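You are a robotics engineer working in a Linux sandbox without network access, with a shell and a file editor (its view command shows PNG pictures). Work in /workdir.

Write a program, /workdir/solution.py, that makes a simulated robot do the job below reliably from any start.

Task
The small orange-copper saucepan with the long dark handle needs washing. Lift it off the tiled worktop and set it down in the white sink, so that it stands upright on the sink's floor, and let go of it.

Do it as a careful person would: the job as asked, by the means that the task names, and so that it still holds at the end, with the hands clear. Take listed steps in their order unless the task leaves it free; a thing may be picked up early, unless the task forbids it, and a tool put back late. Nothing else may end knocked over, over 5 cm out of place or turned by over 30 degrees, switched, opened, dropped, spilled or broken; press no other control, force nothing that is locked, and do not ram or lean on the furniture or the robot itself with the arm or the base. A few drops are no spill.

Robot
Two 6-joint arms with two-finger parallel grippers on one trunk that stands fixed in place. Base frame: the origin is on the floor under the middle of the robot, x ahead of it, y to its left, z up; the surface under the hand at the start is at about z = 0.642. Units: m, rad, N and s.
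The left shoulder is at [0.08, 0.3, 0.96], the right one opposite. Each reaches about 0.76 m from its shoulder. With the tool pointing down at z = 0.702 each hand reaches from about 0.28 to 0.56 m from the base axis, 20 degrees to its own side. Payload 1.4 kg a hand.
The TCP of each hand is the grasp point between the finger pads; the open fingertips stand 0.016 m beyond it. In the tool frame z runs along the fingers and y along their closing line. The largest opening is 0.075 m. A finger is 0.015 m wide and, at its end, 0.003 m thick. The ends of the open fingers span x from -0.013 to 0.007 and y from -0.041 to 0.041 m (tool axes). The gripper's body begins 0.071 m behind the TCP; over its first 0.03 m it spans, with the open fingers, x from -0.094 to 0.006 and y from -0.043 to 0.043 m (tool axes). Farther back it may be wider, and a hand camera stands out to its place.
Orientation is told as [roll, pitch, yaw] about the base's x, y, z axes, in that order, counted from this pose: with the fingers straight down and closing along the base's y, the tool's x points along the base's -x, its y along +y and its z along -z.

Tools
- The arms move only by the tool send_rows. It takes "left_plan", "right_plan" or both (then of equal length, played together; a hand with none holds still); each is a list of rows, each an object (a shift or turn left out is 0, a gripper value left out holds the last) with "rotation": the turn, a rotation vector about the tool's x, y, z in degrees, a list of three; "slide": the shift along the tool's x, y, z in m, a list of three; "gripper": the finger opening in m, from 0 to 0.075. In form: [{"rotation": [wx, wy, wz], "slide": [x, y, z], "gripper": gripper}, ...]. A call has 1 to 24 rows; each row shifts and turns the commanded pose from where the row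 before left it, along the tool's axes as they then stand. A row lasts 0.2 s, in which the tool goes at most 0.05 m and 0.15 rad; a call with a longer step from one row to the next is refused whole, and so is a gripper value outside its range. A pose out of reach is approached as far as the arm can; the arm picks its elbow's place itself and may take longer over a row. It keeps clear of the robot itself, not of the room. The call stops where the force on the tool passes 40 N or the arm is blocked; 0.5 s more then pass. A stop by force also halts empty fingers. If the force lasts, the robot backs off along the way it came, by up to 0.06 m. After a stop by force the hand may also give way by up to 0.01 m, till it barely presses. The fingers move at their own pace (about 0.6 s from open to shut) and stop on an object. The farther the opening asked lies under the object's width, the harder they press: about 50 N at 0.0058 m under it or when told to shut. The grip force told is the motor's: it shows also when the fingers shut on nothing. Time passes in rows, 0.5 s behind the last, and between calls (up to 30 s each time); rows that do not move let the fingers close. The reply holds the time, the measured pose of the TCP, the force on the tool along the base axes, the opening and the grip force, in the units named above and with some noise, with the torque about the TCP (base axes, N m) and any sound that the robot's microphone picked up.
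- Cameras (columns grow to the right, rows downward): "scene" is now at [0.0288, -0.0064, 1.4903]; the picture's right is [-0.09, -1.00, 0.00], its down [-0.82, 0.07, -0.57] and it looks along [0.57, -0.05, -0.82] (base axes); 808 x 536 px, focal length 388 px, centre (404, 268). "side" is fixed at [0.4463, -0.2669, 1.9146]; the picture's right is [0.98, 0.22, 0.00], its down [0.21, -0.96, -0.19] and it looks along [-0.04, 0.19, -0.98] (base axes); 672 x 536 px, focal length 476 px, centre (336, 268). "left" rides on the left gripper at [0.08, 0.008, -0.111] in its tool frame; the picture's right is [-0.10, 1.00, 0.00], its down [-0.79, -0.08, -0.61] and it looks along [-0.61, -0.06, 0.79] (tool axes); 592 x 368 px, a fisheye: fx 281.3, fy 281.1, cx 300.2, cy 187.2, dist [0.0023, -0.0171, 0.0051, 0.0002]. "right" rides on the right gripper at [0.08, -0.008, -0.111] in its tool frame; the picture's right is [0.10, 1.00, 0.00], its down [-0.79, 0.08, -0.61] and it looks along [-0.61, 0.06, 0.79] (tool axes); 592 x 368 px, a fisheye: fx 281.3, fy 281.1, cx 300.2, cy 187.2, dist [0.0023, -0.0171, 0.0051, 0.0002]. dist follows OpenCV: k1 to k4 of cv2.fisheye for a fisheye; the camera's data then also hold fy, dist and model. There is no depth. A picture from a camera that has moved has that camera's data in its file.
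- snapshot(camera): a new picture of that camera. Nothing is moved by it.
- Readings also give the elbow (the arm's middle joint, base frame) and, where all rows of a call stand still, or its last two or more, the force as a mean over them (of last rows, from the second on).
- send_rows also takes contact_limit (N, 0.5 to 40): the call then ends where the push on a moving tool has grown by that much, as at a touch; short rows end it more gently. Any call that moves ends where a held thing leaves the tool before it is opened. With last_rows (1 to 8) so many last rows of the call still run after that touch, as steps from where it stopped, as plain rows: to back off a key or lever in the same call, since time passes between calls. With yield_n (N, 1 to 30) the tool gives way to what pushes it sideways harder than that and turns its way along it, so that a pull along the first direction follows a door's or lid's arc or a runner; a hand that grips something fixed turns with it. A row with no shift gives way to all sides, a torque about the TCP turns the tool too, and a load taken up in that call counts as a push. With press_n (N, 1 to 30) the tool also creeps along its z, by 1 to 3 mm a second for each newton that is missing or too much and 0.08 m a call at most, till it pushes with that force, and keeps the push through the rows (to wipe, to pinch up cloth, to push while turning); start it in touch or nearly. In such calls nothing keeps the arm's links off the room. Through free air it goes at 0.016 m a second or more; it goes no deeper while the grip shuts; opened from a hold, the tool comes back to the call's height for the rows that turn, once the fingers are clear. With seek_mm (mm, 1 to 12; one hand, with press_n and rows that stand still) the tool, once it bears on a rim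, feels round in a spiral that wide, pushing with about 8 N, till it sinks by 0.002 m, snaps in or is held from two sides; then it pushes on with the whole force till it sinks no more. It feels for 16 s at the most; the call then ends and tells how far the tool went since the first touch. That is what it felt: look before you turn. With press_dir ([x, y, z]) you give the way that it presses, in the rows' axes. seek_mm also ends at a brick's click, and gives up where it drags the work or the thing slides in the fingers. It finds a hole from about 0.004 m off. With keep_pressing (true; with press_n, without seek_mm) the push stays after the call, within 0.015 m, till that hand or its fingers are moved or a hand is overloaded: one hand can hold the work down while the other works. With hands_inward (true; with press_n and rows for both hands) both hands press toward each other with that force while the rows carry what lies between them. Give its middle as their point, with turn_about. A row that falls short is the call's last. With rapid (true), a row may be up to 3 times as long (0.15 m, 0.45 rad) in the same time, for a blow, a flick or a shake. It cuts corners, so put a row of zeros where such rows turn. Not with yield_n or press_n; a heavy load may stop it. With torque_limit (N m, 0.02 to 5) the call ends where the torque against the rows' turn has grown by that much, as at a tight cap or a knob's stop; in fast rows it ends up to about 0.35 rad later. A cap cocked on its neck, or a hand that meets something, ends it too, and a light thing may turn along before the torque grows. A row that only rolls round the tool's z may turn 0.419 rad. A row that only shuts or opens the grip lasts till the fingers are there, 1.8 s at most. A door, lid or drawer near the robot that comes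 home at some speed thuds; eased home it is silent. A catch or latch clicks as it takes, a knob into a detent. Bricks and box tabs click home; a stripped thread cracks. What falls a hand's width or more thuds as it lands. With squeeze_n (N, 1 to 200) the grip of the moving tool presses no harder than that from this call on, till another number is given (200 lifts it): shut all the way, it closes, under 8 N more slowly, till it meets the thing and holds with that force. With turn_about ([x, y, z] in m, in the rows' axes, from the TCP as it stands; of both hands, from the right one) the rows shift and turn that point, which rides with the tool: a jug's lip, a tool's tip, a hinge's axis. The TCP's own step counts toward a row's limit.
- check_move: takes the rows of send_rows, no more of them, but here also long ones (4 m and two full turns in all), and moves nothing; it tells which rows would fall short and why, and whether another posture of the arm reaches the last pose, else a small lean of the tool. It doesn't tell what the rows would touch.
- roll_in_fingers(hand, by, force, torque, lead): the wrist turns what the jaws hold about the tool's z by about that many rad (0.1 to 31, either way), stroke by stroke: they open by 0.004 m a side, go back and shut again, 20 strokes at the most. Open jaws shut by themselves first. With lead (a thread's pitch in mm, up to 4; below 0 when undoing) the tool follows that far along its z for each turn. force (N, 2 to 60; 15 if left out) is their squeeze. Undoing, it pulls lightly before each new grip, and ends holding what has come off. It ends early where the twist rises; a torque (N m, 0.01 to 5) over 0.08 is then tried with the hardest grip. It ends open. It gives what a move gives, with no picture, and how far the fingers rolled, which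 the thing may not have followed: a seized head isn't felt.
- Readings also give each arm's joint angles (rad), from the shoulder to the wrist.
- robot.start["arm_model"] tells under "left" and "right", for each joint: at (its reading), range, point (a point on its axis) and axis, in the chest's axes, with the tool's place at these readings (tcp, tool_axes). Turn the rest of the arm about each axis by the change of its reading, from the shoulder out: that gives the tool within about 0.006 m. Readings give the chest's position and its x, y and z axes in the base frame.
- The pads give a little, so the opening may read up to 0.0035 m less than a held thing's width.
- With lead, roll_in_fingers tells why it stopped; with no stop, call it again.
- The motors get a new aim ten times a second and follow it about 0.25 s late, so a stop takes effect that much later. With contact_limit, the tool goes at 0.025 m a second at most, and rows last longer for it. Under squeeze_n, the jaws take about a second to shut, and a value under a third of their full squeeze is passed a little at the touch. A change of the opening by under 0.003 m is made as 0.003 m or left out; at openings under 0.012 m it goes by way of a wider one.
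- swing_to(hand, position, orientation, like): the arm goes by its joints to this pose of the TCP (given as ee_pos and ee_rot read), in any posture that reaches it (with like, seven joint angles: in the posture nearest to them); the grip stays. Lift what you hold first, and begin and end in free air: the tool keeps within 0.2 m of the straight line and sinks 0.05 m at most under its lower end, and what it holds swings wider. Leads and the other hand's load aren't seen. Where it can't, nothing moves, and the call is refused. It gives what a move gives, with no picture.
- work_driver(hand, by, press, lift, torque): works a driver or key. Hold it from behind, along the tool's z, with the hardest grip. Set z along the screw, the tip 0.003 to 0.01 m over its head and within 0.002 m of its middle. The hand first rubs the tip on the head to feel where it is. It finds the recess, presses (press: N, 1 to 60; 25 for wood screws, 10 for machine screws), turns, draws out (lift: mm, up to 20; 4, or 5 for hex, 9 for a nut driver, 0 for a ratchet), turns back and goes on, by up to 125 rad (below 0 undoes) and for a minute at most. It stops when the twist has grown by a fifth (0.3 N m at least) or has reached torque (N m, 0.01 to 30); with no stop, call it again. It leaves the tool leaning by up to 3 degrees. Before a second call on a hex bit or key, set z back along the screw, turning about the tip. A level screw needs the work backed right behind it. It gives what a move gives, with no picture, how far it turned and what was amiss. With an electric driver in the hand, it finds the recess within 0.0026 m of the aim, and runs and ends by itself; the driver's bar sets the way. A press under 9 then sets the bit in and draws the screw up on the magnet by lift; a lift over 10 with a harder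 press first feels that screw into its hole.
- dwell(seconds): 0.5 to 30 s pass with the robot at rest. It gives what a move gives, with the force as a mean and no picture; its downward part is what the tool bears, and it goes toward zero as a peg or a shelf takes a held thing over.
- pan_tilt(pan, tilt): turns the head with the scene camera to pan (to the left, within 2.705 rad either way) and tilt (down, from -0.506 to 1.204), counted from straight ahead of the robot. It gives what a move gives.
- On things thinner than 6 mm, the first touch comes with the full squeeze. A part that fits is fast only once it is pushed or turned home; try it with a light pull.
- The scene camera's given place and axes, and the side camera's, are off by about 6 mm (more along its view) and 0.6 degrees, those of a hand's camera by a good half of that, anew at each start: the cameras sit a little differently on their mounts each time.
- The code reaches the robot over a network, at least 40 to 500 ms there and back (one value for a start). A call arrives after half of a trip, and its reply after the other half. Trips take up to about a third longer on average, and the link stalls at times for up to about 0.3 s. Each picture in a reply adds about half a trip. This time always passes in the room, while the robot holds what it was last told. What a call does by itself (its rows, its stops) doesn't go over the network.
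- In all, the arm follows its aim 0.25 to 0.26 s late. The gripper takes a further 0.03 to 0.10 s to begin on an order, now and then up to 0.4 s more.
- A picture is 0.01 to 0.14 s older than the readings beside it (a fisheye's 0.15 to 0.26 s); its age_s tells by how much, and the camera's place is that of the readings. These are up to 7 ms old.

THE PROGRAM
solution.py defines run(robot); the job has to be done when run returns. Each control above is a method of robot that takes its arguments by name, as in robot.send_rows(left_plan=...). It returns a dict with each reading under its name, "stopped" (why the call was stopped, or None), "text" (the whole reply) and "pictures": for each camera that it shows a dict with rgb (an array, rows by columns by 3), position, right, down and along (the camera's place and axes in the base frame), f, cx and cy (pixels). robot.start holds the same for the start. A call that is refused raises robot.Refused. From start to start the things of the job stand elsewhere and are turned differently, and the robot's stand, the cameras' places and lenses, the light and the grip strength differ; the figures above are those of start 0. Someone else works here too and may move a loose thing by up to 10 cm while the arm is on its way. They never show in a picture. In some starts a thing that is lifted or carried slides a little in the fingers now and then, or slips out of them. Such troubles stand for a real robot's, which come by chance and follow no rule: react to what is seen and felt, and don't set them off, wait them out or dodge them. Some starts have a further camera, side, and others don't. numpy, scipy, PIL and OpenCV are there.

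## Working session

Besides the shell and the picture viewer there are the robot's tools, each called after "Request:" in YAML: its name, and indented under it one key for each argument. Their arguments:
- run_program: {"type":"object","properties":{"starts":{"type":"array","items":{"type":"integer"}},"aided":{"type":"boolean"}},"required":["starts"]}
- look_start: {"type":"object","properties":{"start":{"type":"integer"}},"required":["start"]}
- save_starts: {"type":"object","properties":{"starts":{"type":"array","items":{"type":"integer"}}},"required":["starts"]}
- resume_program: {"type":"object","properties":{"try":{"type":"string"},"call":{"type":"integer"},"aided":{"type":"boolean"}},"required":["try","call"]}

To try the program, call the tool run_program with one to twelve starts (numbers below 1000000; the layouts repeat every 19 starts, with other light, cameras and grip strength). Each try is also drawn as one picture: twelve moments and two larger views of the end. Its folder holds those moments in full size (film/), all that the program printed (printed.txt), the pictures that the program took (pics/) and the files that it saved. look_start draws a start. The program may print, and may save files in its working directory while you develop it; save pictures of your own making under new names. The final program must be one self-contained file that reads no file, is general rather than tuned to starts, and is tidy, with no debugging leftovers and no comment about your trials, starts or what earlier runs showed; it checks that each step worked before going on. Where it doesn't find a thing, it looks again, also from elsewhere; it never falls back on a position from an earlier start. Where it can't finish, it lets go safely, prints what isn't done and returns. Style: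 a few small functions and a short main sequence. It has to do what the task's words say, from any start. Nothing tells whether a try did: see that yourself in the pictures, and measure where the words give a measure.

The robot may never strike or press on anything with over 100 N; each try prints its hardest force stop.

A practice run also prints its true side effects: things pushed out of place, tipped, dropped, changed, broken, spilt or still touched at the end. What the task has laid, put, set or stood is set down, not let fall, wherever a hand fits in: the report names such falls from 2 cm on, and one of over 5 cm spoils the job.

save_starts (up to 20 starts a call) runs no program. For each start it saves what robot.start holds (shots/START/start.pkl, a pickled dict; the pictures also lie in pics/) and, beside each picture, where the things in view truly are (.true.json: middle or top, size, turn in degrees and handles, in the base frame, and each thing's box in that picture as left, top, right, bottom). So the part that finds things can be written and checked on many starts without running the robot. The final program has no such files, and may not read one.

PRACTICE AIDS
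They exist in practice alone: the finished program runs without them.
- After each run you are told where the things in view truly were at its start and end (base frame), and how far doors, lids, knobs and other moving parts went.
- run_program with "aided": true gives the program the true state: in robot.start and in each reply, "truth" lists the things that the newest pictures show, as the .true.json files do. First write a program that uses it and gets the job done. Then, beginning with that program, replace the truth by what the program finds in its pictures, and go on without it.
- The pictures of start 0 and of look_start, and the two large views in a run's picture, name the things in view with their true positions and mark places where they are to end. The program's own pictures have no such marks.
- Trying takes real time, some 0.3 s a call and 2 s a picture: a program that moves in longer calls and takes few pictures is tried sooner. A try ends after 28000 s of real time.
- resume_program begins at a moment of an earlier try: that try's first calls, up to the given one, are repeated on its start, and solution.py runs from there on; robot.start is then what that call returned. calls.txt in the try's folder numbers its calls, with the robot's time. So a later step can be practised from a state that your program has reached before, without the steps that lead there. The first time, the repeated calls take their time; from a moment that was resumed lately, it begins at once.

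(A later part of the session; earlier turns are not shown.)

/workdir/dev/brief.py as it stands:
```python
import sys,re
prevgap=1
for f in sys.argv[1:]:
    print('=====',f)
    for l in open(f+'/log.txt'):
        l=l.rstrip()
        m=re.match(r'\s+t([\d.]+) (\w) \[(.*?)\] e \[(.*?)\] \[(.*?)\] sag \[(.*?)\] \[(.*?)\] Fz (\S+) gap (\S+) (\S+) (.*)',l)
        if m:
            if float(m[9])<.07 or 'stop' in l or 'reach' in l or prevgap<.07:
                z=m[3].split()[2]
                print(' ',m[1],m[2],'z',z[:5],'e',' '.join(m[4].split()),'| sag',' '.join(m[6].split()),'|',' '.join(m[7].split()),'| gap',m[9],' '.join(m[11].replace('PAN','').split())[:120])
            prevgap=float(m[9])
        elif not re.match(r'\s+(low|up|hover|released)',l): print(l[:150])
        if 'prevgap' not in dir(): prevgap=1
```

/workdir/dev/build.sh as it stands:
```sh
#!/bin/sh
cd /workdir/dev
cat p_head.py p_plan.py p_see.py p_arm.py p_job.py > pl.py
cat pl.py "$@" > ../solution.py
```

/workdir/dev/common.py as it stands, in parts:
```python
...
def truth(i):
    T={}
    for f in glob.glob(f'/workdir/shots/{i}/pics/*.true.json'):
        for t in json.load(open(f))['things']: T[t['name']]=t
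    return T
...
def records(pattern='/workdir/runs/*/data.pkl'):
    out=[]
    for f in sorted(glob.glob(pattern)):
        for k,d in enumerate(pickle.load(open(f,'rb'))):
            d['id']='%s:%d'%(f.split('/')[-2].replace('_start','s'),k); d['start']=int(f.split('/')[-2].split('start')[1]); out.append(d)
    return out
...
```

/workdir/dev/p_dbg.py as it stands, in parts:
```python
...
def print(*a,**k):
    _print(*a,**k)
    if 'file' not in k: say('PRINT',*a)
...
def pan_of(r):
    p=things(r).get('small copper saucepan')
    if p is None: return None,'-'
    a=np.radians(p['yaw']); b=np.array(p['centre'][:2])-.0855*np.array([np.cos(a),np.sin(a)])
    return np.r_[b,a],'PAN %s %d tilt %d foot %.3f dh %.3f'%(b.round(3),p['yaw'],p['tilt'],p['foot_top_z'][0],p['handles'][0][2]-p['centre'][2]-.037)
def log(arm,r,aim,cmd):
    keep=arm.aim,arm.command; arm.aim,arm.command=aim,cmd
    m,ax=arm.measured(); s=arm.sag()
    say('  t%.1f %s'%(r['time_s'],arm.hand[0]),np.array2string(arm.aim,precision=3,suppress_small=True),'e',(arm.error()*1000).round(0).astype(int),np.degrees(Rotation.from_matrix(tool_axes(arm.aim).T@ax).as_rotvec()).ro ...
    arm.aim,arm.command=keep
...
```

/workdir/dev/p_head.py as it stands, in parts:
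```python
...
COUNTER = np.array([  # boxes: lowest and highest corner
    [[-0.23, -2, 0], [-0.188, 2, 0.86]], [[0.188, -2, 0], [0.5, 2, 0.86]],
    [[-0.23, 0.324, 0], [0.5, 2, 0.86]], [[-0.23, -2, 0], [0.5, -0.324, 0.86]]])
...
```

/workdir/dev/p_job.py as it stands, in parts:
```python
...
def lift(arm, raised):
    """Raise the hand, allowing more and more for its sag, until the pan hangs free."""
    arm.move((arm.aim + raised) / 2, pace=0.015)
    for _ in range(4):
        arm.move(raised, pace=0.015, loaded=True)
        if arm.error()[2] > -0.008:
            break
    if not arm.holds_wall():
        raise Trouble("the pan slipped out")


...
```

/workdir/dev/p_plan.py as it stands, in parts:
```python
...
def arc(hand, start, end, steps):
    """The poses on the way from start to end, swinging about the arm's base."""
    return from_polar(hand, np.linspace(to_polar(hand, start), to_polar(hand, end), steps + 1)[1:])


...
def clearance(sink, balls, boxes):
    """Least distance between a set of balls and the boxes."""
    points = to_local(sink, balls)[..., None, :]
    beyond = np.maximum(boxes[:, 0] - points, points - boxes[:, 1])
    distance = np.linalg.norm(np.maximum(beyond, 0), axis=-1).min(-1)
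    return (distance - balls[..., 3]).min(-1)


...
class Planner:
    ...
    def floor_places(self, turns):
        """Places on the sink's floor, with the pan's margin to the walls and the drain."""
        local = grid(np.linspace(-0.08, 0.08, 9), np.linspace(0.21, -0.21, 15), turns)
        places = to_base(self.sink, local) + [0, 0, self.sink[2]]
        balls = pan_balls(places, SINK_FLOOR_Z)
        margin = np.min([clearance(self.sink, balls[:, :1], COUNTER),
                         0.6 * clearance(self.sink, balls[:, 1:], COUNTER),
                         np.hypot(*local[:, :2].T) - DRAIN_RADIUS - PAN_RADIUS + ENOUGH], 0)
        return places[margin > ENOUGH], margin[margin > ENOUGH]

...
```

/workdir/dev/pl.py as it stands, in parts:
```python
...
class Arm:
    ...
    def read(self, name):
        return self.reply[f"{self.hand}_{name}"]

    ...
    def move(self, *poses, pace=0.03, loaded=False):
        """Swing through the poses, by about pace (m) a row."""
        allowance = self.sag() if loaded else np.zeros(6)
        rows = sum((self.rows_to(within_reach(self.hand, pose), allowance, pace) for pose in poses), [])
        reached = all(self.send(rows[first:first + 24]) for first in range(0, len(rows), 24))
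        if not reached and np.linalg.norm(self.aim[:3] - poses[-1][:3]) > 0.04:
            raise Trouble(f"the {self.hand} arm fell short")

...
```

```bash
cd /workdir; python3 dev/brief.py runs/009_start41 runs/009_start38 runs/009_start39 runs/009_start42 | cut -c1-190
```

```text
===== runs/009_start41
    fit scene [0.342 0.309 0.856] [ 2. -4.] 0.75 around  PAN [0.341 0.302] -92 tilt 0 foot 0.860 dh -0.000
PLAN [ 0.34   0.307 -1.597] (np.float64(0.039), 'left', 1, array([25., 90.]), array([-0.09,  0.44]), -30, 0.86) sink [ 0.521 -0.297  0.005]
    fit left [0.34  0.309 0.845] [1. 1.] 0.81 around [0.34  0.307 0.86 ] PAN [0.341 0.302] -92 tilt 0 foot 0.860 dh -0.000
    fit left [0.342 0.309 0.845] [3. 1.] 0.81 around [0.34  0.309 0.845] PAN [0.341 0.302] -92 tilt 0 foot 0.860 dh -0.000
    fit left [0.337 0.306 0.862] [ 0. -4.] 0.68 around [0.342 0.309 0.845] PAN [0.341 0.302] -92 tilt 0 foot 0.860 dh -0.000
  42.7 l z 0.896 e 1 6 2 | sag -1 -6 -2 | 1 0 -1 | gap 0.0059 [0.336 0.309] -96 tilt 4 foot 0.859 dh 0.005
  43.9 l z 0.92 e -14 11 -14 | sag 14 -11 14 | 2 -4 -1 | gap 0.0059 [0.343 0.317] -95 tilt 5 foot 0.861 dh 0.004
  45.3 l z 0.944 e -1 0 -4 | sag 15 -10 19 | 2 -5 -1 | gap 0.0063 [0.378 0.308] -91 tilt 5 foot 0.875 dh 0.006
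  48.1 l z 0.944 e -8 19 3 | sag 24 -11 17 | 6 -1 -5 | gap 0.0059 [0.418 0.158] -30 tilt 5 foot 0.854 dh -0.008
  49.5 l z 0.907 e 0 9 19 | sag 24 -18 0 | 6 1 -5 | gap 0.0059 [0.429 0.15 ] -29 tilt 1 foot 0.860 dh 0.001
  50.8 l z 0.899 e -2 9 26 | sag 2 -9 -26 | -1 2 -1 | gap 0.0059 [0.427 0.149] -29 tilt 2 foot 0.860 dh 0.002
  51.6 l z 0.899 e -2 10 26 | sag 2 -10 -26 | -1 2 -1 | gap 0.0059 [0.427 0.149] -29 tilt 2 foot 0.860 dh 0.003
  52.6 l z 0.919 e -1 9 7 | sag 1 -9 -7 | 0 2 -1 | gap 0.0059 [0.428 0.148] -29 tilt 1 foot 0.860 dh -0.000
  53.4 l z 0.919 e -1 9 7 | sag 1 -9 -7 | 0 2 -1 | gap 0.0059 [0.428 0.148] -29 tilt 1 foot 0.860 dh -0.000
  54.9 l z 0.919 e 1 4 5 | sag -1 -4 -5 | -1 1 0 | gap 0.0751 [0.429 0.15 ] -30 tilt 0 foot 0.860 dh -0.000
    fit scene [0.432 0.154 0.854] [-1. -5.] 0.73 around  PAN [0.429 0.15 ] -30 tilt 0 foot 0.860 dh -0.000
PLAN [ 0.428  0.153 -0.524] (np.float64(0.043), 'right', 1, array([35., 90.]), array([0.06, 0.12]), -90, 0.642) sink [ 0.521 -0.297  0.005]
    fit right [0.426 0.177 0.872] [ 6. -4.] 0.70 around [0.428 0.153 0.86 ] PAN [0.429 0.15 ] -30 tilt 0 foot 0.860 dh -0.000
    fit right [0.423 0.17  0.872] [ 1. -3.] 0.70 around [0.426 0.177 0.872] PAN [0.429 0.15 ] -30 tilt 0 foot 0.860 dh -0.000
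    fit right [0.426 0.17  0.868] [ 3. -2.] 0.68 around [0.423 0.17  0.872] PAN [0.429 0.15 ] -30 tilt 0 foot 0.860 dh -0.000
  84.0 r z 0.903 e 4 -2 1 | sag -4 2 -1 | 0 0 -1 | gap 0.0063 [0.428 0.148] -29 tilt 0 foot 0.860 dh -0.000
  85.0 r z 0.926 e 3 4 -21 | sag -3 -4 21 | 1 0 -1 | gap 0.0059 [0.426 0.147] -28 tilt 0 foot 0.860 dh -0.000
  86.4 r z 0.949 e -17 -16 -34 | sag 13 12 55 | 3 -8 -3 | gap 0.0059 [0.404 0.121] -27 tilt 8 foot 0.859 dh -0.002
  87.6 r z 0.949 e -7 -4 -1 | sag 15 10 58 | 4 -9 -2 | gap 0.0059 [0.412 0.133] -27 tilt 2 foot 0.900 dh 0.002
  92.6 r z 0.731 e -9 -5 27 | sag 24 -2 31 | 3 -6 -1 | gap 0.0059 [ 0.562 -0.184] -86 tilt 6 foot 0.713 dh 0.008
  94.4 r z 0.694 e -3 -2 -3 | sag 29 -1 32 | 2 -6 -1 | gap 0.0059 [ 0.569 -0.181] -87 tilt 4 foot 0.649 dh 0.006
  95.7 r z 0.686 e -9 3 -7 | sag 9 -3 7 | 2 -2 -2 | gap 0.0059 [ 0.563 -0.179] -87 tilt 1 foot 0.642 dh 0.001
  96.5 r z 0.686 e -9 3 -7 | sag 9 -3 7 | 2 -2 -2 | gap 0.0059 [ 0.563 -0.179] -87 tilt 1 foot 0.642 dh 0.001
  97.3 r z 0.678 e -6 4 0 | sag 6 -4 0 | 2 -2 -2 | gap 0.0059 [ 0.568 -0.177] -88 tilt 1 foot 0.642 dh 0.000
  98.0 r z 0.67 e -4 5 8 | sag 4 -5 -8 | 2 -2 -2 | gap 0.0059 [ 0.569 -0.177] -88 tilt 1 foot 0.642 dh 0.000
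  98.8 r z 0.67 e -4 5 8 | sag 4 -5 -8 | 2 -2 -2 | gap 0.0059 [ 0.569 -0.177] -88 tilt 1 foot 0.642 dh 0.000
  100.6 r z 0.67 e 3 1 5 | sag -3 -1 -5 | 0 0 -1 | gap 0.0747 [ 0.569 -0.177] -87 tilt 0 foot 0.642 dh 0.000
    fit scene [ 0.563 -0.172  0.644] [-1.  0.] 0.61 around  PAN [ 0.569 -0.177] -87 tilt 0 foot 0.642 dh 0.000
PRINT The saucepan stands upright in the sink.
===== runs/009_start38
    fit scene [0.496 0.284 0.851] [ 2. -3.] 0.80 around  PAN [0.479 0.278] -130 tilt 0 foot 0.860 dh -0.000
PLAN [ 0.489  0.28  -2.304] (np.float64(0.034), 'left', -1, array([35., 60.]), array([-0.14,  0.42]), -51, 0.86) sink [ 0.539 -0.254 -0.01 ]
    fit left False [-6. -2.] 0.30 around [0.489 0.28  0.86 ] PAN [0.555 0.341] -126 tilt 0 foot 0.860 dh -0.000
PRINT Starting afresh: the pan is not where it was.
    fit scene [0.575 0.347 0.85 ] [ 3. -1.] 0.74 around  PAN [0.555 0.341] -126 tilt 0 foot 0.860 dh -0.000
PLAN [ 0.567  0.342 -2.225] (np.float64(0.024), 'left', -1, array([ 25., 120.]), array([-0.14,  0.42]), -81, 0.86) sink [ 0.539 -0.254 -0.01 ]
    fit left [0.547 0.338 0.861] [-3.  1.] 0.69 around [0.567 0.342 0.86 ] PAN [0.555 0.341] -126 tilt 0 foot 0.860 dh -0.000
    fit left [0.552 0.338 0.86 ] [-3. -2.] 0.68 around [0.547 0.338 0.861] PAN [0.555 0.341] -126 tilt 0 foot 0.860 dh -0.000
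    fit left [0.551 0.339 0.857] [-3. -2.] 0.75 around [0.552 0.338 0.86 ] PAN [0.555 0.341] -126 tilt 0 foot 0.860 dh -0.000
  67.3 l z 0.891 e 0 3 3 | sag 0 -3 -3 | 0 0 0 | gap 0.0059 [0.557 0.338] -129 tilt 4 foot 0.846 dh -0.007
  68.5 l z 0.915 e -5 -1 -19 | sag 5 1 19 | -1 -2 0 | gap 0.0059 [0.549 0.336] -130 tilt 3 foot 0.852 dh -0.004
  69.8 l z 0.939 e -10 -1 -20 | sag 14 2 39 | -2 -7 1 | gap 0.0059 [0.539 0.336] -130 tilt 4 foot 0.877 dh -0.002
  71.0 l z 0.939 e -4 -1 3 | sag 14 2 38 | -2 -7 1 | gap 0.0059 [0.544 0.337] -130 tilt 4 foot 0.893 dh -0.007
  73.5 l z 0.939 e 3 5 17 | sag 5 7 21 | 0 -3 0 | gap 0.0059 [0.415 0.172] -83 tilt 9 foot 0.891 dh -0.016
  75.3 l z 0.902 e 1 5 -2 | sag 4 3 22 | 2 -2 0 | gap 0.0059 [0.412 0.174] -82 tilt 7 foot 0.841 dh -0.012
  76.7 l z 0.894 e 1 2 1 | sag -1 -2 -1 | 1 0 0 | gap 0.0059 [0.412 0.172] -82 tilt 6 foot 0.840 dh -0.010
  77.7 l z 0.894 e 1 2 1 | sag -1 -2 -1 | 1 0 0 | gap 0.0059 [0.412 0.172] -82 tilt 6 foot 0.840 dh -0.010
  78.7 l z 0.886 e 1 3 8 | sag -1 -3 -8 | 0 0 0 | gap 0.0059 [0.412 0.172] -82 tilt 6 foot 0.841 dh -0.009
  79.7 l z 0.886 e 1 3 8 | sag -1 -3 -8 | 0 0 0 | gap 0.0059 [0.412 0.172] -82 tilt 6 foot 0.841 dh -0.009
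  81.5 l z 0.886 e 2 1 4 | sag -2 -1 -4 | 0 0 0 | gap 0.0749 [0.411 0.177] -83 tilt 0 foot 0.860 dh -0.000
    fit scene [0.423 0.18  0.854] [ 0. -4.] 0.73 around  PAN [0.411 0.177] -83 tilt 0 foot 0.860 dh -0.000
PLAN [ 0.419  0.178 -1.492] (0.045, 'right', 1, array([ 45., 130.]), array([0.06, 0.18]), -81, 0.642) sink [ 0.539 -0.254 -0.01 ]
    fit right [0.405 0.192 0.86 ] [5. 0.] 0.76 around [0.419 0.178 0.86 ] PAN [0.411 0.177] -83 tilt 0 foot 0.860 dh -0.000
    fit right [0.4   0.188 0.86 ] [5. 1.] 0.78 around [0.405 0.192 0.86 ] PAN [0.411 0.177] -83 tilt 0 foot 0.860 dh -0.000
    fit right [0.408 0.177 0.854] [5. 9.] 0.67 around [0.4   0.188 0.86 ] PAN [0.411 0.177] -83 tilt 0 foot 0.860 dh -0.000
  115.4 r z 0.897 e 0 4 11 | sag 0 -4 -11 | 1 1 -2 | gap 0.0076 [0.403 0.172] -89 tilt 4 foot 0.858 dh 0.002
  116.8 r z 0.925 e 0 9 -15 | sag 0 -9 15 | 1 -1 -2 | gap 0.0076 [0.401 0.168] -89 tilt 3 foot 0.858 dh 0.002
  118.4 r z 0.953 e -13 -11 -35 | sag 12 2 50 | 2 -7 -2 | gap 0.0076 [0.387 0.139] -87 tilt 6 foot 0.867 dh 0.010
  119.7 r z 0.953 e -5 -4 -4 | sag 13 3 55 | 3 -8 -2 | gap 0.0076 [0.393 0.144] -87 tilt 5 foot 0.897 dh 0.004
  124.3 r z 0.735 e -25 -9 13 | sag 37 11 42 | 4 -8 -6 | gap 0.0053 [ 0.577 -0.084] -78 tilt 11 foot 0.654 dh -0.011
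  126.1 r z 0.698 e -2 4 8 | sag 36 11 35 | 4 -7 -6 | gap 0.005 [ 0.601 -0.071] -76 tilt 11 foot 0.630 dh -0.006
  128.1 r z 0.69 e 1 4 12 | sag -1 -4 -12 | 0 0 -1 | gap 0.005 [ 0.604 -0.071] -77 tilt 9 foot 0.634 dh -0.004
  129.0 r z 0.69 e 1 4 12 | sag -1 -4 -12 | 0 0 -1 | gap 0.005 [ 0.604 -0.071] -77 tilt 9 foot 0.634 dh -0.004
  130.0 r z 0.697 e 1 3 7 | sag -1 -3 -7 | 0 0 -1 | gap 0.005 [ 0.604 -0.071] -77 tilt 9 foot 0.634 dh -0.004
  131.0 r z 0.697 e 1 3 6 | sag -1 -3 -6 | 0 0 -1 | gap 0.005 [ 0.604 -0.071] -77 tilt 9 foot 0.634 dh -0.004
  132.7 r z 0.697 e 5 5 9 | sag -5 -5 -9 | 0 1 -1 | gap 0.0746 [ 0.608 -0.071] -71 tilt 0 foot 0.642 dh 0.000
    fit scene [ 0.608 -0.072  0.653] [-1.  0.] 0.63 around  PAN [ 0.608 -0.071] -71 tilt 0 foot 0.642 dh 0.000
PRINT The saucepan stands upright in the sink.
===== runs/009_start39
    fit scene [0.538 0.21  0.862] [ 1. -1.] 0.79 around  PAN [0.537 0.216] 175 tilt 0 foot 0.860 dh -0.000
PLAN [0.54  0.211 3.063] (np.float64(0.024), 'left', -1, array([ 25., 120.]), array([-0.12,  0.42]), -110, 0.86) sink [ 0.578 -0.307 -0.   ]
    fit left [0.536 0.209 0.851] [-4. -1.] 0.80 around [0.54  0.211 0.86 ] PAN [0.537 0.216] 175 tilt 0 foot 0.860 dh -0.000
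    fit left [0.536 0.207 0.851] [-5. -1.] 0.77 around [0.536 0.209 0.851] PAN [0.537 0.216] 175 tilt 0 foot 0.860 dh -0.000
    fit left [0.537 0.21  0.85 ] [-5.  0.] 0.71 around [0.536 0.207 0.851] PAN [0.537 0.216] 175 tilt 0 foot 0.860 dh -0.000
  44.8 l z 0.883 e -1 -2 6 | sag 1 2 -6 | 0 1 0 | gap 0.005 [0.538 0.202] 164 tilt 6 foot 0.842 dh -0.009
  50.3 l z 0.909 e 0 -4 -21 | sag 0 4 21 | -44 -1 -94 | gap 0.005 [0.467 0.248] -120 tilt 7 foot 0.836 dh -0.012
  55.8 l z 0.909 e 1 -4 -19 | sag -1 4 19 | -12 0 -26 | gap 0.005 [0.413 0.189] -45 tilt 8 foot 0.835 dh -0.013
  57.2 l z 0.909 e 3 -4 -18 | sag -3 4 18 | -8 0 -17 | gap 0.005 [0.414 0.177] -36 tilt 7 foot 0.837 dh -0.011 ['left hand out of reach, approached as far as the arm can: row 4 (row 4: 
  62.6 l z 0.934 e -7 -6 -33 | sag 7 6 33 | 34 -4 79 | gap 0.005 [0.448 0.246] -111 tilt 8 foot 0.849 dh -0.012
  68.1 l z 0.934 e -20 0 -8 | sag 20 0 8 | 0 -2 10 | gap 0.005 [0.511 0.223] 173 tilt 2 foot 0.893 dh 0.000
  69.3 l z 0.934 e -20 1 -5 | sag 20 -1 5 | -4 -2 2 | gap 0.005 [0.515 0.214] 164 tilt 2 foot 0.896 dh 0.001
  72.6 l z 0.934 e -7 14 2 | sag 13 5 5 | -1 -4 0 | gap 0.005 [0.463 0.125] -123 tilt 12 foot 0.871 dh -0.019
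  74.1 l z 0.897 e -1 5 -4 | sag 14 0 10 | 0 -4 -1 | gap 0.005 [0.467 0.121] -122 tilt 10 foot 0.831 dh -0.017
  75.1 l z 0.889 e -6 1 -1 | sag 6 -1 1 | 0 -2 0 | gap 0.005 [0.462 0.118] -122 tilt 9 foot 0.832 dh -0.014
  76.0 l z 0.889 e -6 1 -1 | sag 6 -1 1 | 0 -2 0 | gap 0.005 [0.462 0.118] -122 tilt 9 foot 0.832 dh -0.014
  76.8 l z 0.881 e -7 1 7 | sag 7 -1 -7 | 0 -2 0 | gap 0.005 [0.462 0.118] -122 tilt 8 foot 0.832 dh -0.014
  77.7 l z 0.881 e -7 1 7 | sag 7 -1 -7 | 0 -2 0 | gap 0.005 [0.462 0.118] -122 tilt 8 foot 0.832 dh -0.014
  79.4 l z 0.881 e -6 3 9 | sag 6 -3 -9 | 0 -1 0 | gap 0.075 [0.464 0.125] -121 tilt 0 foot 0.860 dh -0.000
    fit scene [0.468 0.121 0.86 ] [-3. -3.] 0.77 around  PAN [0.464 0.125] -121 tilt 0 foot 0.860 dh -0.000
PLAN [ 0.467  0.121 -2.147] (0.045, 'right', 1, array([ 45., 150.]), array([0.06, 0.18]), -80, 0.642) sink [ 0.578 -0.307 -0.   ]
    fit right [0.471 0.13  0.859] [1. 1.] 0.80 around [0.467 0.121 0.86 ] PAN [0.464 0.125] -121 tilt 0 foot 0.860 dh -0.000
    fit right [0.473 0.131 0.857] [2. 1.] 0.80 around [0.471 0.13  0.859] PAN [0.464 0.125] -121 tilt 0 foot 0.860 dh -0.000
    fit right [0.471 0.127 0.86 ] [3. 2.] 0.77 around [0.473 0.131 0.857] PAN [0.464 0.125] -121 tilt 0 foot 0.860 dh -0.000
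  108.8 r z 0.904 e -6 4 6 | sag 6 -4 -6 | 1 0 -1 | gap 0.0081 [0.465 0.128] -119 tilt 1 foot 0.860 dh -0.000
  110.2 r z 0.93 e 1 7 -18 | sag -1 -7 18 | 1 0 -2 | gap 0.0078 [0.459 0.123] -120 tilt 0 foot 0.860 dh -0.000
  111.6 r z 0.956 e -16 -6 -32 | sag 14 -1 50 | 1 -7 0 | gap 0.0078 [0.427 0.107] -118 tilt 6 foot 0.867 dh 0.009
  113.1 r z 0.956 e -8 -1 0 | sag 18 -4 51 | 2 -8 0 | gap 0.0078 [0.434 0.111] -118 tilt 2 foot 0.901 dh 0.000
  117.8 r z 0.738 e -22 3 15 | sag 38 5 36 | 4 -6 -8 | gap 0.0078 [ 0.613 -0.133] -80 tilt 8 foot 0.665 dh -0.012
  119.4 r z 0.701 e -15 4 -2 | sag 47 7 42 | 6 -5 -9 | gap 0.0078 [ 0.622 -0.129] -75 tilt 3 foot 0.638 dh -0.005
  121.1 r z 0.693 e -19 1 -3 | sag 19 -1 3 | 3 -2 -3 | gap 0.0073 [ 0.617 -0.129] -74 tilt 1 foot 0.640 dh -0.001
  121.9 r z 0.693 e -19 1 -4 | sag 19 -1 4 | 3 -2 -3 | gap 0.0073 [ 0.617 -0.129] -74 tilt 0 foot 0.640 dh -0.001
  122.8 r z 0.685 e -18 2 4 | sag 18 -2 -4 | 2 -2 -3 | gap 0.0073 [ 0.62 -0.128] -75 tilt 0 foot 0.641 dh -0.001
  123.6 r z 0.677 e -16 2 11 | sag 16 -2 -11 | 2 -2 -3 | gap 0.0073 [ 0.622 -0.128] -75 tilt 0 foot 0.641 dh 0.000
  124.5 r z 0.677 e -16 2 11 | sag 16 -2 -11 | 2 -2 -3 | gap 0.0073 [ 0.622 -0.128] -75 tilt 0 foot 0.641 dh 0.000
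  126.1 r z 0.677 e -3 5 6 | sag 3 -5 -6 | 0 0 0 | gap 0.075 [ 0.622 -0.128] -75 tilt 0 foot 0.642 dh 0.000
    fit scene [ 0.622 -0.132  0.646] [-2. -1.] 0.72 around  PAN [ 0.622 -0.128] -75 tilt 0 foot 0.642 dh 0.000
PRINT The saucepan stands upright in the sink.
===== runs/009_start42
    fit scene [0.483 0.143 0.849] [ 0. -2.] 0.79 around  PAN [0.484 0.145] -77 tilt 0 foot 0.860 dh -0.000
PLAN [ 0.475  0.141 -1.388] (0.045, 'right', 1, array([ 45., 130.]), array([0.06, 0.18]), -80, 0.642) sink [ 0.55  -0.395 -0.005]
    fit right [0.521 0.188 0.842] [-3.  3.] 0.84 around [0.475 0.141 0.86 ] PAN [0.509 0.2  ] -75 tilt 0 foot 0.860 dh -0.000
PRINT Starting afresh: the pan is not where it was.
    fit scene [0.512 0.198 0.842] [ 1. -2.] 0.73 around  PAN [0.509 0.2  ] -75 tilt 0 foot 0.860 dh -0.000
PLAN [ 0.499  0.193 -1.309] (np.float64(0.04), 'left', 1, array([35., 90.]), array([-0.08,  0.44]), -50, 0.86) sink [ 0.55  -0.395 -0.005]
    fit left [0.514 0.201 0.854] [ 1. -2.] 0.80 around [0.499 0.193 0.86 ] PAN [0.509 0.2  ] -75 tilt 0 foot 0.860 dh -0.000
    fit left [0.513 0.204 0.854] [-1. -1.] 0.79 around [0.514 0.201 0.854] PAN [0.509 0.2  ] -75 tilt 0 foot 0.860 dh -0.000
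    fit left [0.511 0.202 0.852] [-1.  2.] 0.77 around [0.513 0.204 0.854] PAN [0.509 0.2  ] -75 tilt 0 foot 0.860 dh -0.000
  69.9 l z 0.89 e -1 1 3 | sag 1 -1 -3 | 0 0 0 | gap 0.0071 [0.508 0.204] -73 tilt 3 foot 0.859 dh 0.004
  71.1 l z 0.914 e -7 8 -19 | sag 7 -8 19 | 2 -2 -2 | gap 0.007 [0.495 0.209] -72 tilt 0 foot 0.860 dh -0.000
  72.7 l z 0.938 e -24 9 -20 | sag 30 -16 40 | 5 -8 -4 | gap 0.007 [0.47 0.208] -72 tilt 3 foot 0.875 dh -0.002
  74.0 l z 0.938 e -6 2 -3 | sag 32 -16 46 | 6 -9 -4 | gap 0.0065 [0.486 0.202] -72 tilt 5 foot 0.892 dh 0.003
  76.2 l z 0.938 e 6 14 16 | sag 28 -15 31 | 6 -4 -9 | gap 0.0065 [0.473 0.055] -51 tilt 12 foot 0.903 dh -0.002
  77.9 l z 0.901 e 2 4 7 | sag 28 -15 24 | 6 -3 -8 | gap 0.006 [0.473 0.052] -47 tilt 13 foot 0.855 dh 0.004
  79.7 l z 0.893 e -1 3 12 | sag 1 -3 -12 | 0 0 0 | gap 0.006 [0.474 0.054] -47 tilt 12 foot 0.854 dh 0.006
  80.7 l z 0.893 e -1 3 12 | sag 1 -3 -12 | 0 0 0 | gap 0.006 [0.474 0.054] -47 tilt 12 foot 0.854 dh 0.006
  81.9 l z 0.899 e -1 4 6 | sag 1 -4 -6 | 0 0 0 | gap 0.006 [0.474 0.054] -47 tilt 12 foot 0.854 dh 0.006
  82.9 l z 0.899 e -1 3 6 | sag 1 -3 -6 | 0 0 0 | gap 0.006 [0.474 0.054] -47 tilt 12 foot 0.854 dh 0.006
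  85.1 l z 0.899 e 2 3 8 | sag -2 -3 -8 | -1 1 0 | gap 0.075 [0.48 0.056] -48 tilt 0 foot 0.860 dh -0.000
    fit scene [0.48  0.051 0.846] [-2. -3.] 0.78 around  PAN [0.48  0.056] -48 tilt 0 foot 0.860 dh -0.000
PLAN [ 0.47   0.05  -0.864] (np.float64(0.043), 'right', 1, array([35., 90.]), array([0.06, 0.12]), -90, 0.642) sink [ 0.55  -0.395 -0.005]
    fit right [0.497 0.046 0.841] [-1.  1.] 0.79 around [0.47 0.05 0.86] PAN [0.48  0.056] -48 tilt 0 foot 0.860 dh -0.000
    fit right [0.496 0.049 0.841] [-1.  1.] 0.76 around [0.497 0.046 0.841] PAN [0.48  0.056] -48 tilt 0 foot 0.860 dh -0.000
    fit right [0.495 0.051 0.846] [-4.  4.] 0.69 around [0.496 0.049 0.841] PAN [0.48  0.056] -48 tilt 0 foot 0.860 dh -0.000
  117.6 r z 0.885 e -2 -2 1 | sag 2 2 -1 | 1 0 -1 | gap 0.0073 [0.482 0.054] -45 tilt 0 foot 0.860 dh -0.001
  118.8 r z 0.908 e 1 3 -20 | sag -1 -3 20 | 1 -1 -1 | gap 0.0071 [0.479 0.053] -45 tilt 0 foot 0.860 dh -0.000
  120.3 r z 0.931 e -20 -14 -33 | sag 19 11 53 | 2 -9 -2 | gap 0.007 [0.453 0.031] -43 tilt 7 foot 0.862 dh 0.001
  121.7 r z 0.931 e -8 -3 1 | sag 20 10 55 | 3 -10 -2 | gap 0.007 [0.462 0.04 ] -43 tilt 2 foot 0.903 dh 0.002
  126.6 r z 0.713 e -7 -2 20 | sag 27 -3 36 | 2 -8 -1 | gap 0.007 [ 0.593 -0.273] -85 tilt 2 foot 0.708 dh 0.002
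  128.4 r z 0.676 e -7 -1 -2 | sag 35 -2 37 | 2 -8 -1 | gap 0.007 [ 0.592 -0.273] -84 tilt 2 foot 0.649 dh 0.001
  130.1 r z 0.668 e -4 2 -3 | sag 4 -2 3 | 1 -1 -1 | gap 0.0068 [ 0.599 -0.271] -84 tilt 2 foot 0.641 dh 0.000
  131.1 r z 0.668 e -4 1 -2 | sag 4 -1 2 | 1 -1 -1 | gap 0.0068 [ 0.599 -0.271] -84 tilt 2 foot 0.641 dh 0.000
  132.1 r z 0.66 e 1 2 4 | sag -1 -2 -4 | 1 0 -1 | gap 0.0068 [ 0.604 -0.27 ] -84 tilt 1 foot 0.642 dh 0.000
  133.0 r z 0.66 e 2 2 4 | sag -2 -2 -4 | 1 0 -1 | gap 0.0066 [ 0.604 -0.27 ] -84 tilt 1 foot 0.642 dh 0.000
  134.8 r z 0.66 e 7 -1 6 | sag -7 1 -6 | 0 1 0 | gap 0.075 [ 0.603 -0.27 ] -83 tilt 0 foot 0.642 dh 0.000
    fit scene [ 0.592 -0.27   0.636] [-1.  1.] 0.67 around  PAN [ 0.603 -0.27 ] -83 tilt 0 foot 0.642 dh 0.000
PRINT The saucepan stands upright in the sink.
```

View /workdir/runs/009_start41/film.png

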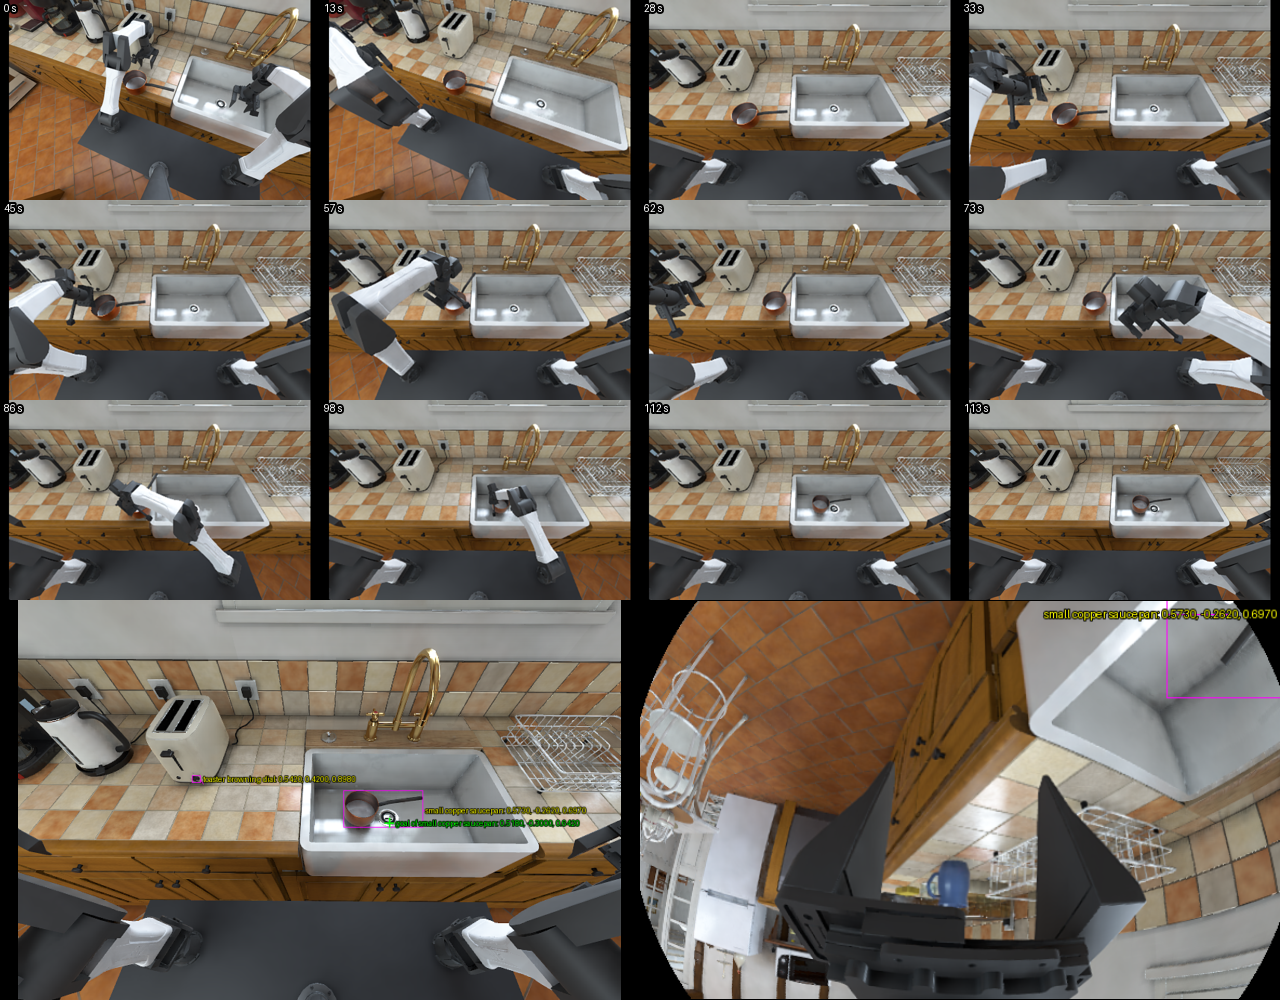

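```bash
cd /workdir/dev; python3 - <<'E'
import re
s=open('p_job.py').read()
s=s.replace("arm.move((arm.aim + raised) / 2, pace=0.015)","arm.move(arc(arm.hand, arm.aim, raised, 2)[0], pace=0.015)")
open('p_job.py','w').write(s)
s=open('p_plan.py').read()
s=s.replace("0.6 * clearance(self.sink, balls[:, 1:], COUNTER)","0.4 * clearance(self.sink, balls[:, 1:], COUNTER)")
open('p_plan.py','w').write(s)
E
cat tplan.py; python3 - <<'E'
import sys; sys.path.insert(0,'/workdir/dev')
from common import *
print(truth(3)['small copper saucepan'])
for d in records('/workdir/runs/009_start42/data.pkl')[:1]: print(d['things']['small copper saucepan'])
E
```

```text
from common import *; import time; from pl import *
def fmt(p,sink): return 'None' if p is None else '%s m=%.3f side %d lean %d rel %d goal %s %d'%(p.grip.hand,p.margin,p.grip.side,np.degrees(p.grip.lean).round(),np.degrees(p.grip.turn).round(),to_local(sink,p.goal)[:2].round(2),np.degrees(p.goal[2]).round())
if __name__=='__main__':
  PL={}
  for i in range(19):
    T=truth(i); b,a=pan_true(T['small copper saucepan']); pan=np.r_[b,a]; sink=np.r_[T['kitchen sink inside']['top'][:2],0]
    t=time.time()
    if tuple(sink) not in PL: PL[tuple(sink)]=Planner(sink); print('   ',sink,(PL[tuple(sink)].corner[1]*1000).astype(int))
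    P=PL[tuple(sink)]; p=P.choose(pan)
    print(i,sink[:2],pan.round(2),'|',fmt(p,sink),'->',p and p.floor>.8 and fmt(P.choose(p.goal),sink),round(time.time()-t,1))
{'name': 'small copper saucepan', 'centre': [0.338, 0.217, 0.915], 'size': [0.311, 0.14, 0.111], 'yaw': -92.0, 'tilt': 0, 'foot_top_z': [0.86, 0.971], 'handles': [[0.335, 0.123, 0.952]], 'box': [0, -91, 542, 72]}
{'name': 'small copper saucepan', 'centre': [0.503, 0.062, 0.915], 'size': [0.311, 0.14, 0.111], 'yaw': -77.0, 'tilt': 0, 'foot_top_z': [0.86, 0.971], 'handles': [[0.524, -0.03, 0.952]]}
```

```bash
cd /workdir/dev; python3 - <<'E'
s=open('p_dbg.py').read()
old=s[s.index("    return np.r_[b,a],'PAN"):s.index("def log(")]
new='''    dh=p['handles'][0][2]-p['centre'][2]
    pitch=np.arcsin(np.clip(dh/np.hypot(.094,.037),-1,1))-np.arctan2(.037,.094)
    zb=p['centre'][2]-.0855*np.sin(pitch)-.0555*np.cos(np.radians(p['tilt']))
    return np.r_[b,a],'PAN %s %d tilt %d pitch %d low %.3f'%(b.round(3),p['yaw'],p['tilt'],np.degrees(pitch).round(),zb-.062*np.sin(np.radians(p['tilt'])))
'''
s=s.replace(old,new); open('p_dbg.py','w').write(s)
E
./build.sh p_dbg.py; timeout 500 python3 tplan.py | cut -c1-220; nproc
```

```text
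    [ 0.518 -0.25   0.   ] [12 19 19 19 19 20 23 28 29 29 30 32 32 33 34 34 34 34 34 33 28 27 19 18
 14  9 10 10 10 10 10 10  9 11 12 13]
0 [ 0.518 -0.25 ] [ 0.48  0.28 -2.27] | left m=0.035 side -1 lean 35 rel 60 goal [-0.12  0.42] -20 -> right m=0.040 side 1 lean 35 rel 100 goal [0.06 0.12] -90 11.5
    [ 0.568 -0.3    0.   ] [12 11 12 13 17 23 28 29 29 29 30 32 32 32 32 29 29 29 28 28 28 24 19 11
 11 11 11 11 11 11 11 13 13 13 13 13]
1 [ 0.568 -0.3  ] [0.54 0.22 3.05] | left m=0.028 side -1 lean 15 rel 120 goal [-0.11  0.43] -120 -> right m=0.045 side 1 lean 45 rel 150 goal [0.06 0.18] -90 10.3
    [ 0.568 -0.25   0.   ] [15 14 14 19 19 19 23 28 29 29 29 29 29 29 29 25 25 24 24 22 21 19 16 11
 13 14 14 15 15 14 11 11 12 17 18 16]
2 [ 0.568 -0.25 ] [ 0.63  0.29 -2.09] | left m=0.025 side -1 lean 35 rel 70 goal [-0.14  0.42] -70 -> right m=0.045 side 1 lean 45 rel 140 goal [0.06 0.18] -90 9.5
    [ 0.518 -0.3    0.   ] [19 19 19 19 19 22 28 29 29 29 30 35 37 37 37 39 39 39 37 28 26 21 14 14
 18 12 10 10 10 10  1  1  2  2  2  3]
3 [ 0.518 -0.3  ] [ 0.34  0.3  -1.61] | left m=0.039 side 1 lean 25 rel 90 goal [-0.08  0.44] -30 -> right m=0.043 side 1 lean 35 rel 90 goal [0.06 0.12] -90 10.4
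    [ 0.568 -0.4    0.   ] [10 13 17 22 28 29 29 30 32 32 33 34 34 34 34 34 34 34 33 29 26 21 20 19
 18 17 17 18 18 12 11 11 12 12 11 10]
4 [ 0.568 -0.4  ] [ 0.48  0.15 -1.34] | right m=0.045 side 1 lean 45 rel 140 goal [0.06 0.18] -90 -> False 8.2
5 [ 0.568 -0.25 ] [0.38 0.25 1.1 ] | left m=0.015 side -1 lean 25 rel -90 goal [-0.14  0.42] 90 -> left m=0.025 side -1 lean 25 rel -90 goal [-0.14  0.42] 0 1.9
6 [ 0.518 -0.3  ] [ 0.41  0.25 -1.97] | left m=0.038 side 1 lean 25 rel 100 goal [-0.08  0.44] -40 -> right m=0.044 side 1 lean 45 rel 90 goal [0.06 0.12] -110 0.7
    [ 0.518 -0.35   0.   ] [22 25 21 19 27 28 29 30 32 33 35 37 39 39 39 39 39 39 37 30 28 24 22 21
 21 19 17 18 19 20 20 20 17  0 19 19]
7 [ 0.518 -0.35 ] [ 0.47  0.2  -0.47] | right m=0.038 side 1 lean 45 rel 100 goal [0.06 0.12] -120 -> False 10.8
    [ 0.568 -0.2    0.   ] [15 15 14 20 13 13 13 17 23 23 28 29 29 29 24 16 16 16 15 13 11 11  8  3
  8  9 11 11 11 11 11 10  8 12 19 16]
8 [ 0.568 -0.2  ] [0.53 0.33 2.74] | left m=0.025 side -1 lean 25 rel 130 goal [-0.14  0.42] -80 -> right m=0.045 side 1 lean 45 rel 150 goal [0.04 0.18] -90 7.3
9 [ 0.518 -0.25 ] [ 0.43  0.44 -2.01] | left m=0.035 side -1 lean 35 rel 60 goal [-0.12  0.42] -20 -> right m=0.040 side 1 lean 35 rel 100 goal [0.06 0.12] -90 0.8
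10 [ 0.518 -0.25 ] [ 0.48  0.3  -1.52] | left m=0.034 side 1 lean 25 rel 110 goal [-0.12  0.42] -50 -> right m=0.040 side 1 lean 45 rel 90 goal [0.06 0.12] -100 0.7
11 [ 0.568 -0.4  ] [ 0.53  0.14 -3.09] | left m=0.024 side -1 lean 25 rel 120 goal [-0.08  0.44] -140 -> right m=0.045 side 1 lean 45 rel 150 goal [0.02 0.18] -80 0.7
12 [ 0.568 -0.3  ] [ 0.52  0.21 -2.6 ] | left m=0.032 side 1 lean 25 rel 120 goal [-0.11  0.43] -70 -> right m=0.043 side 1 lean 35 rel 130 goal [0.06 0.12] -90 0.8
13 [ 0.568 -0.3  ] [ 0.55  0.24 -2.11] | left m=0.032 side -1 lean 25 rel 50 goal [-0.11  0.43] -50 -> right m=0.043 side 1 lean 35 rel 130 goal [0.06 0.12] -90 0.6
14 [ 0.568 -0.25 ] [0.52 0.33 2.62] | left m=0.025 side 1 lean 35 rel -70 goal [-0.14  0.42] -10 -> right m=0.037 side -1 lean 45 rel 60 goal [0.08 0.12] -90 0.9
15 [ 0.568 -0.3  ] [ 0.53  0.31 -2.72] | left m=0.028 side -1 lean 15 rel 120 goal [-0.11  0.43] -120 -> right m=0.045 side 1 lean 45 rel 150 goal [0.06 0.18] -90 0.6
    [ 0.518 -0.2    0.   ] [12 13 13 16 16 16 17 23 28 29 29 29 29 29 29 29 28 28 28 28 24 20 16 11
  9 11 11 11 11 11 11 11  9 13 14 15]
16 [ 0.518 -0.2  ] [ 0.59  0.35 -2.16] | left m=0.025 side -1 lean 35 rel 70 goal [-0.14  0.42] -60 -> left m=0.036 side 1 lean 45 rel 90 goal [0.04 0.12] -110 8.9
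17 [ 0.518 -0.3  ] [0.57 0.25 2.98] | left m=0.024 side -1 lean 25 rel 120 goal [-0.08  0.44] -110 -> right m=0.045 side 1 lean 45 rel 140 goal [0.06 0.18] -90 0.6
18 [ 0.518 -0.3  ] [ 0.57  0.22 -2.57] | left m=0.025 side -1 lean 35 rel 70 goal [-0.08  0.44] -40 -> right m=0.044 side 1 lean 45 rel 90 goal [0.06 0.12] -110 0.6
2
```

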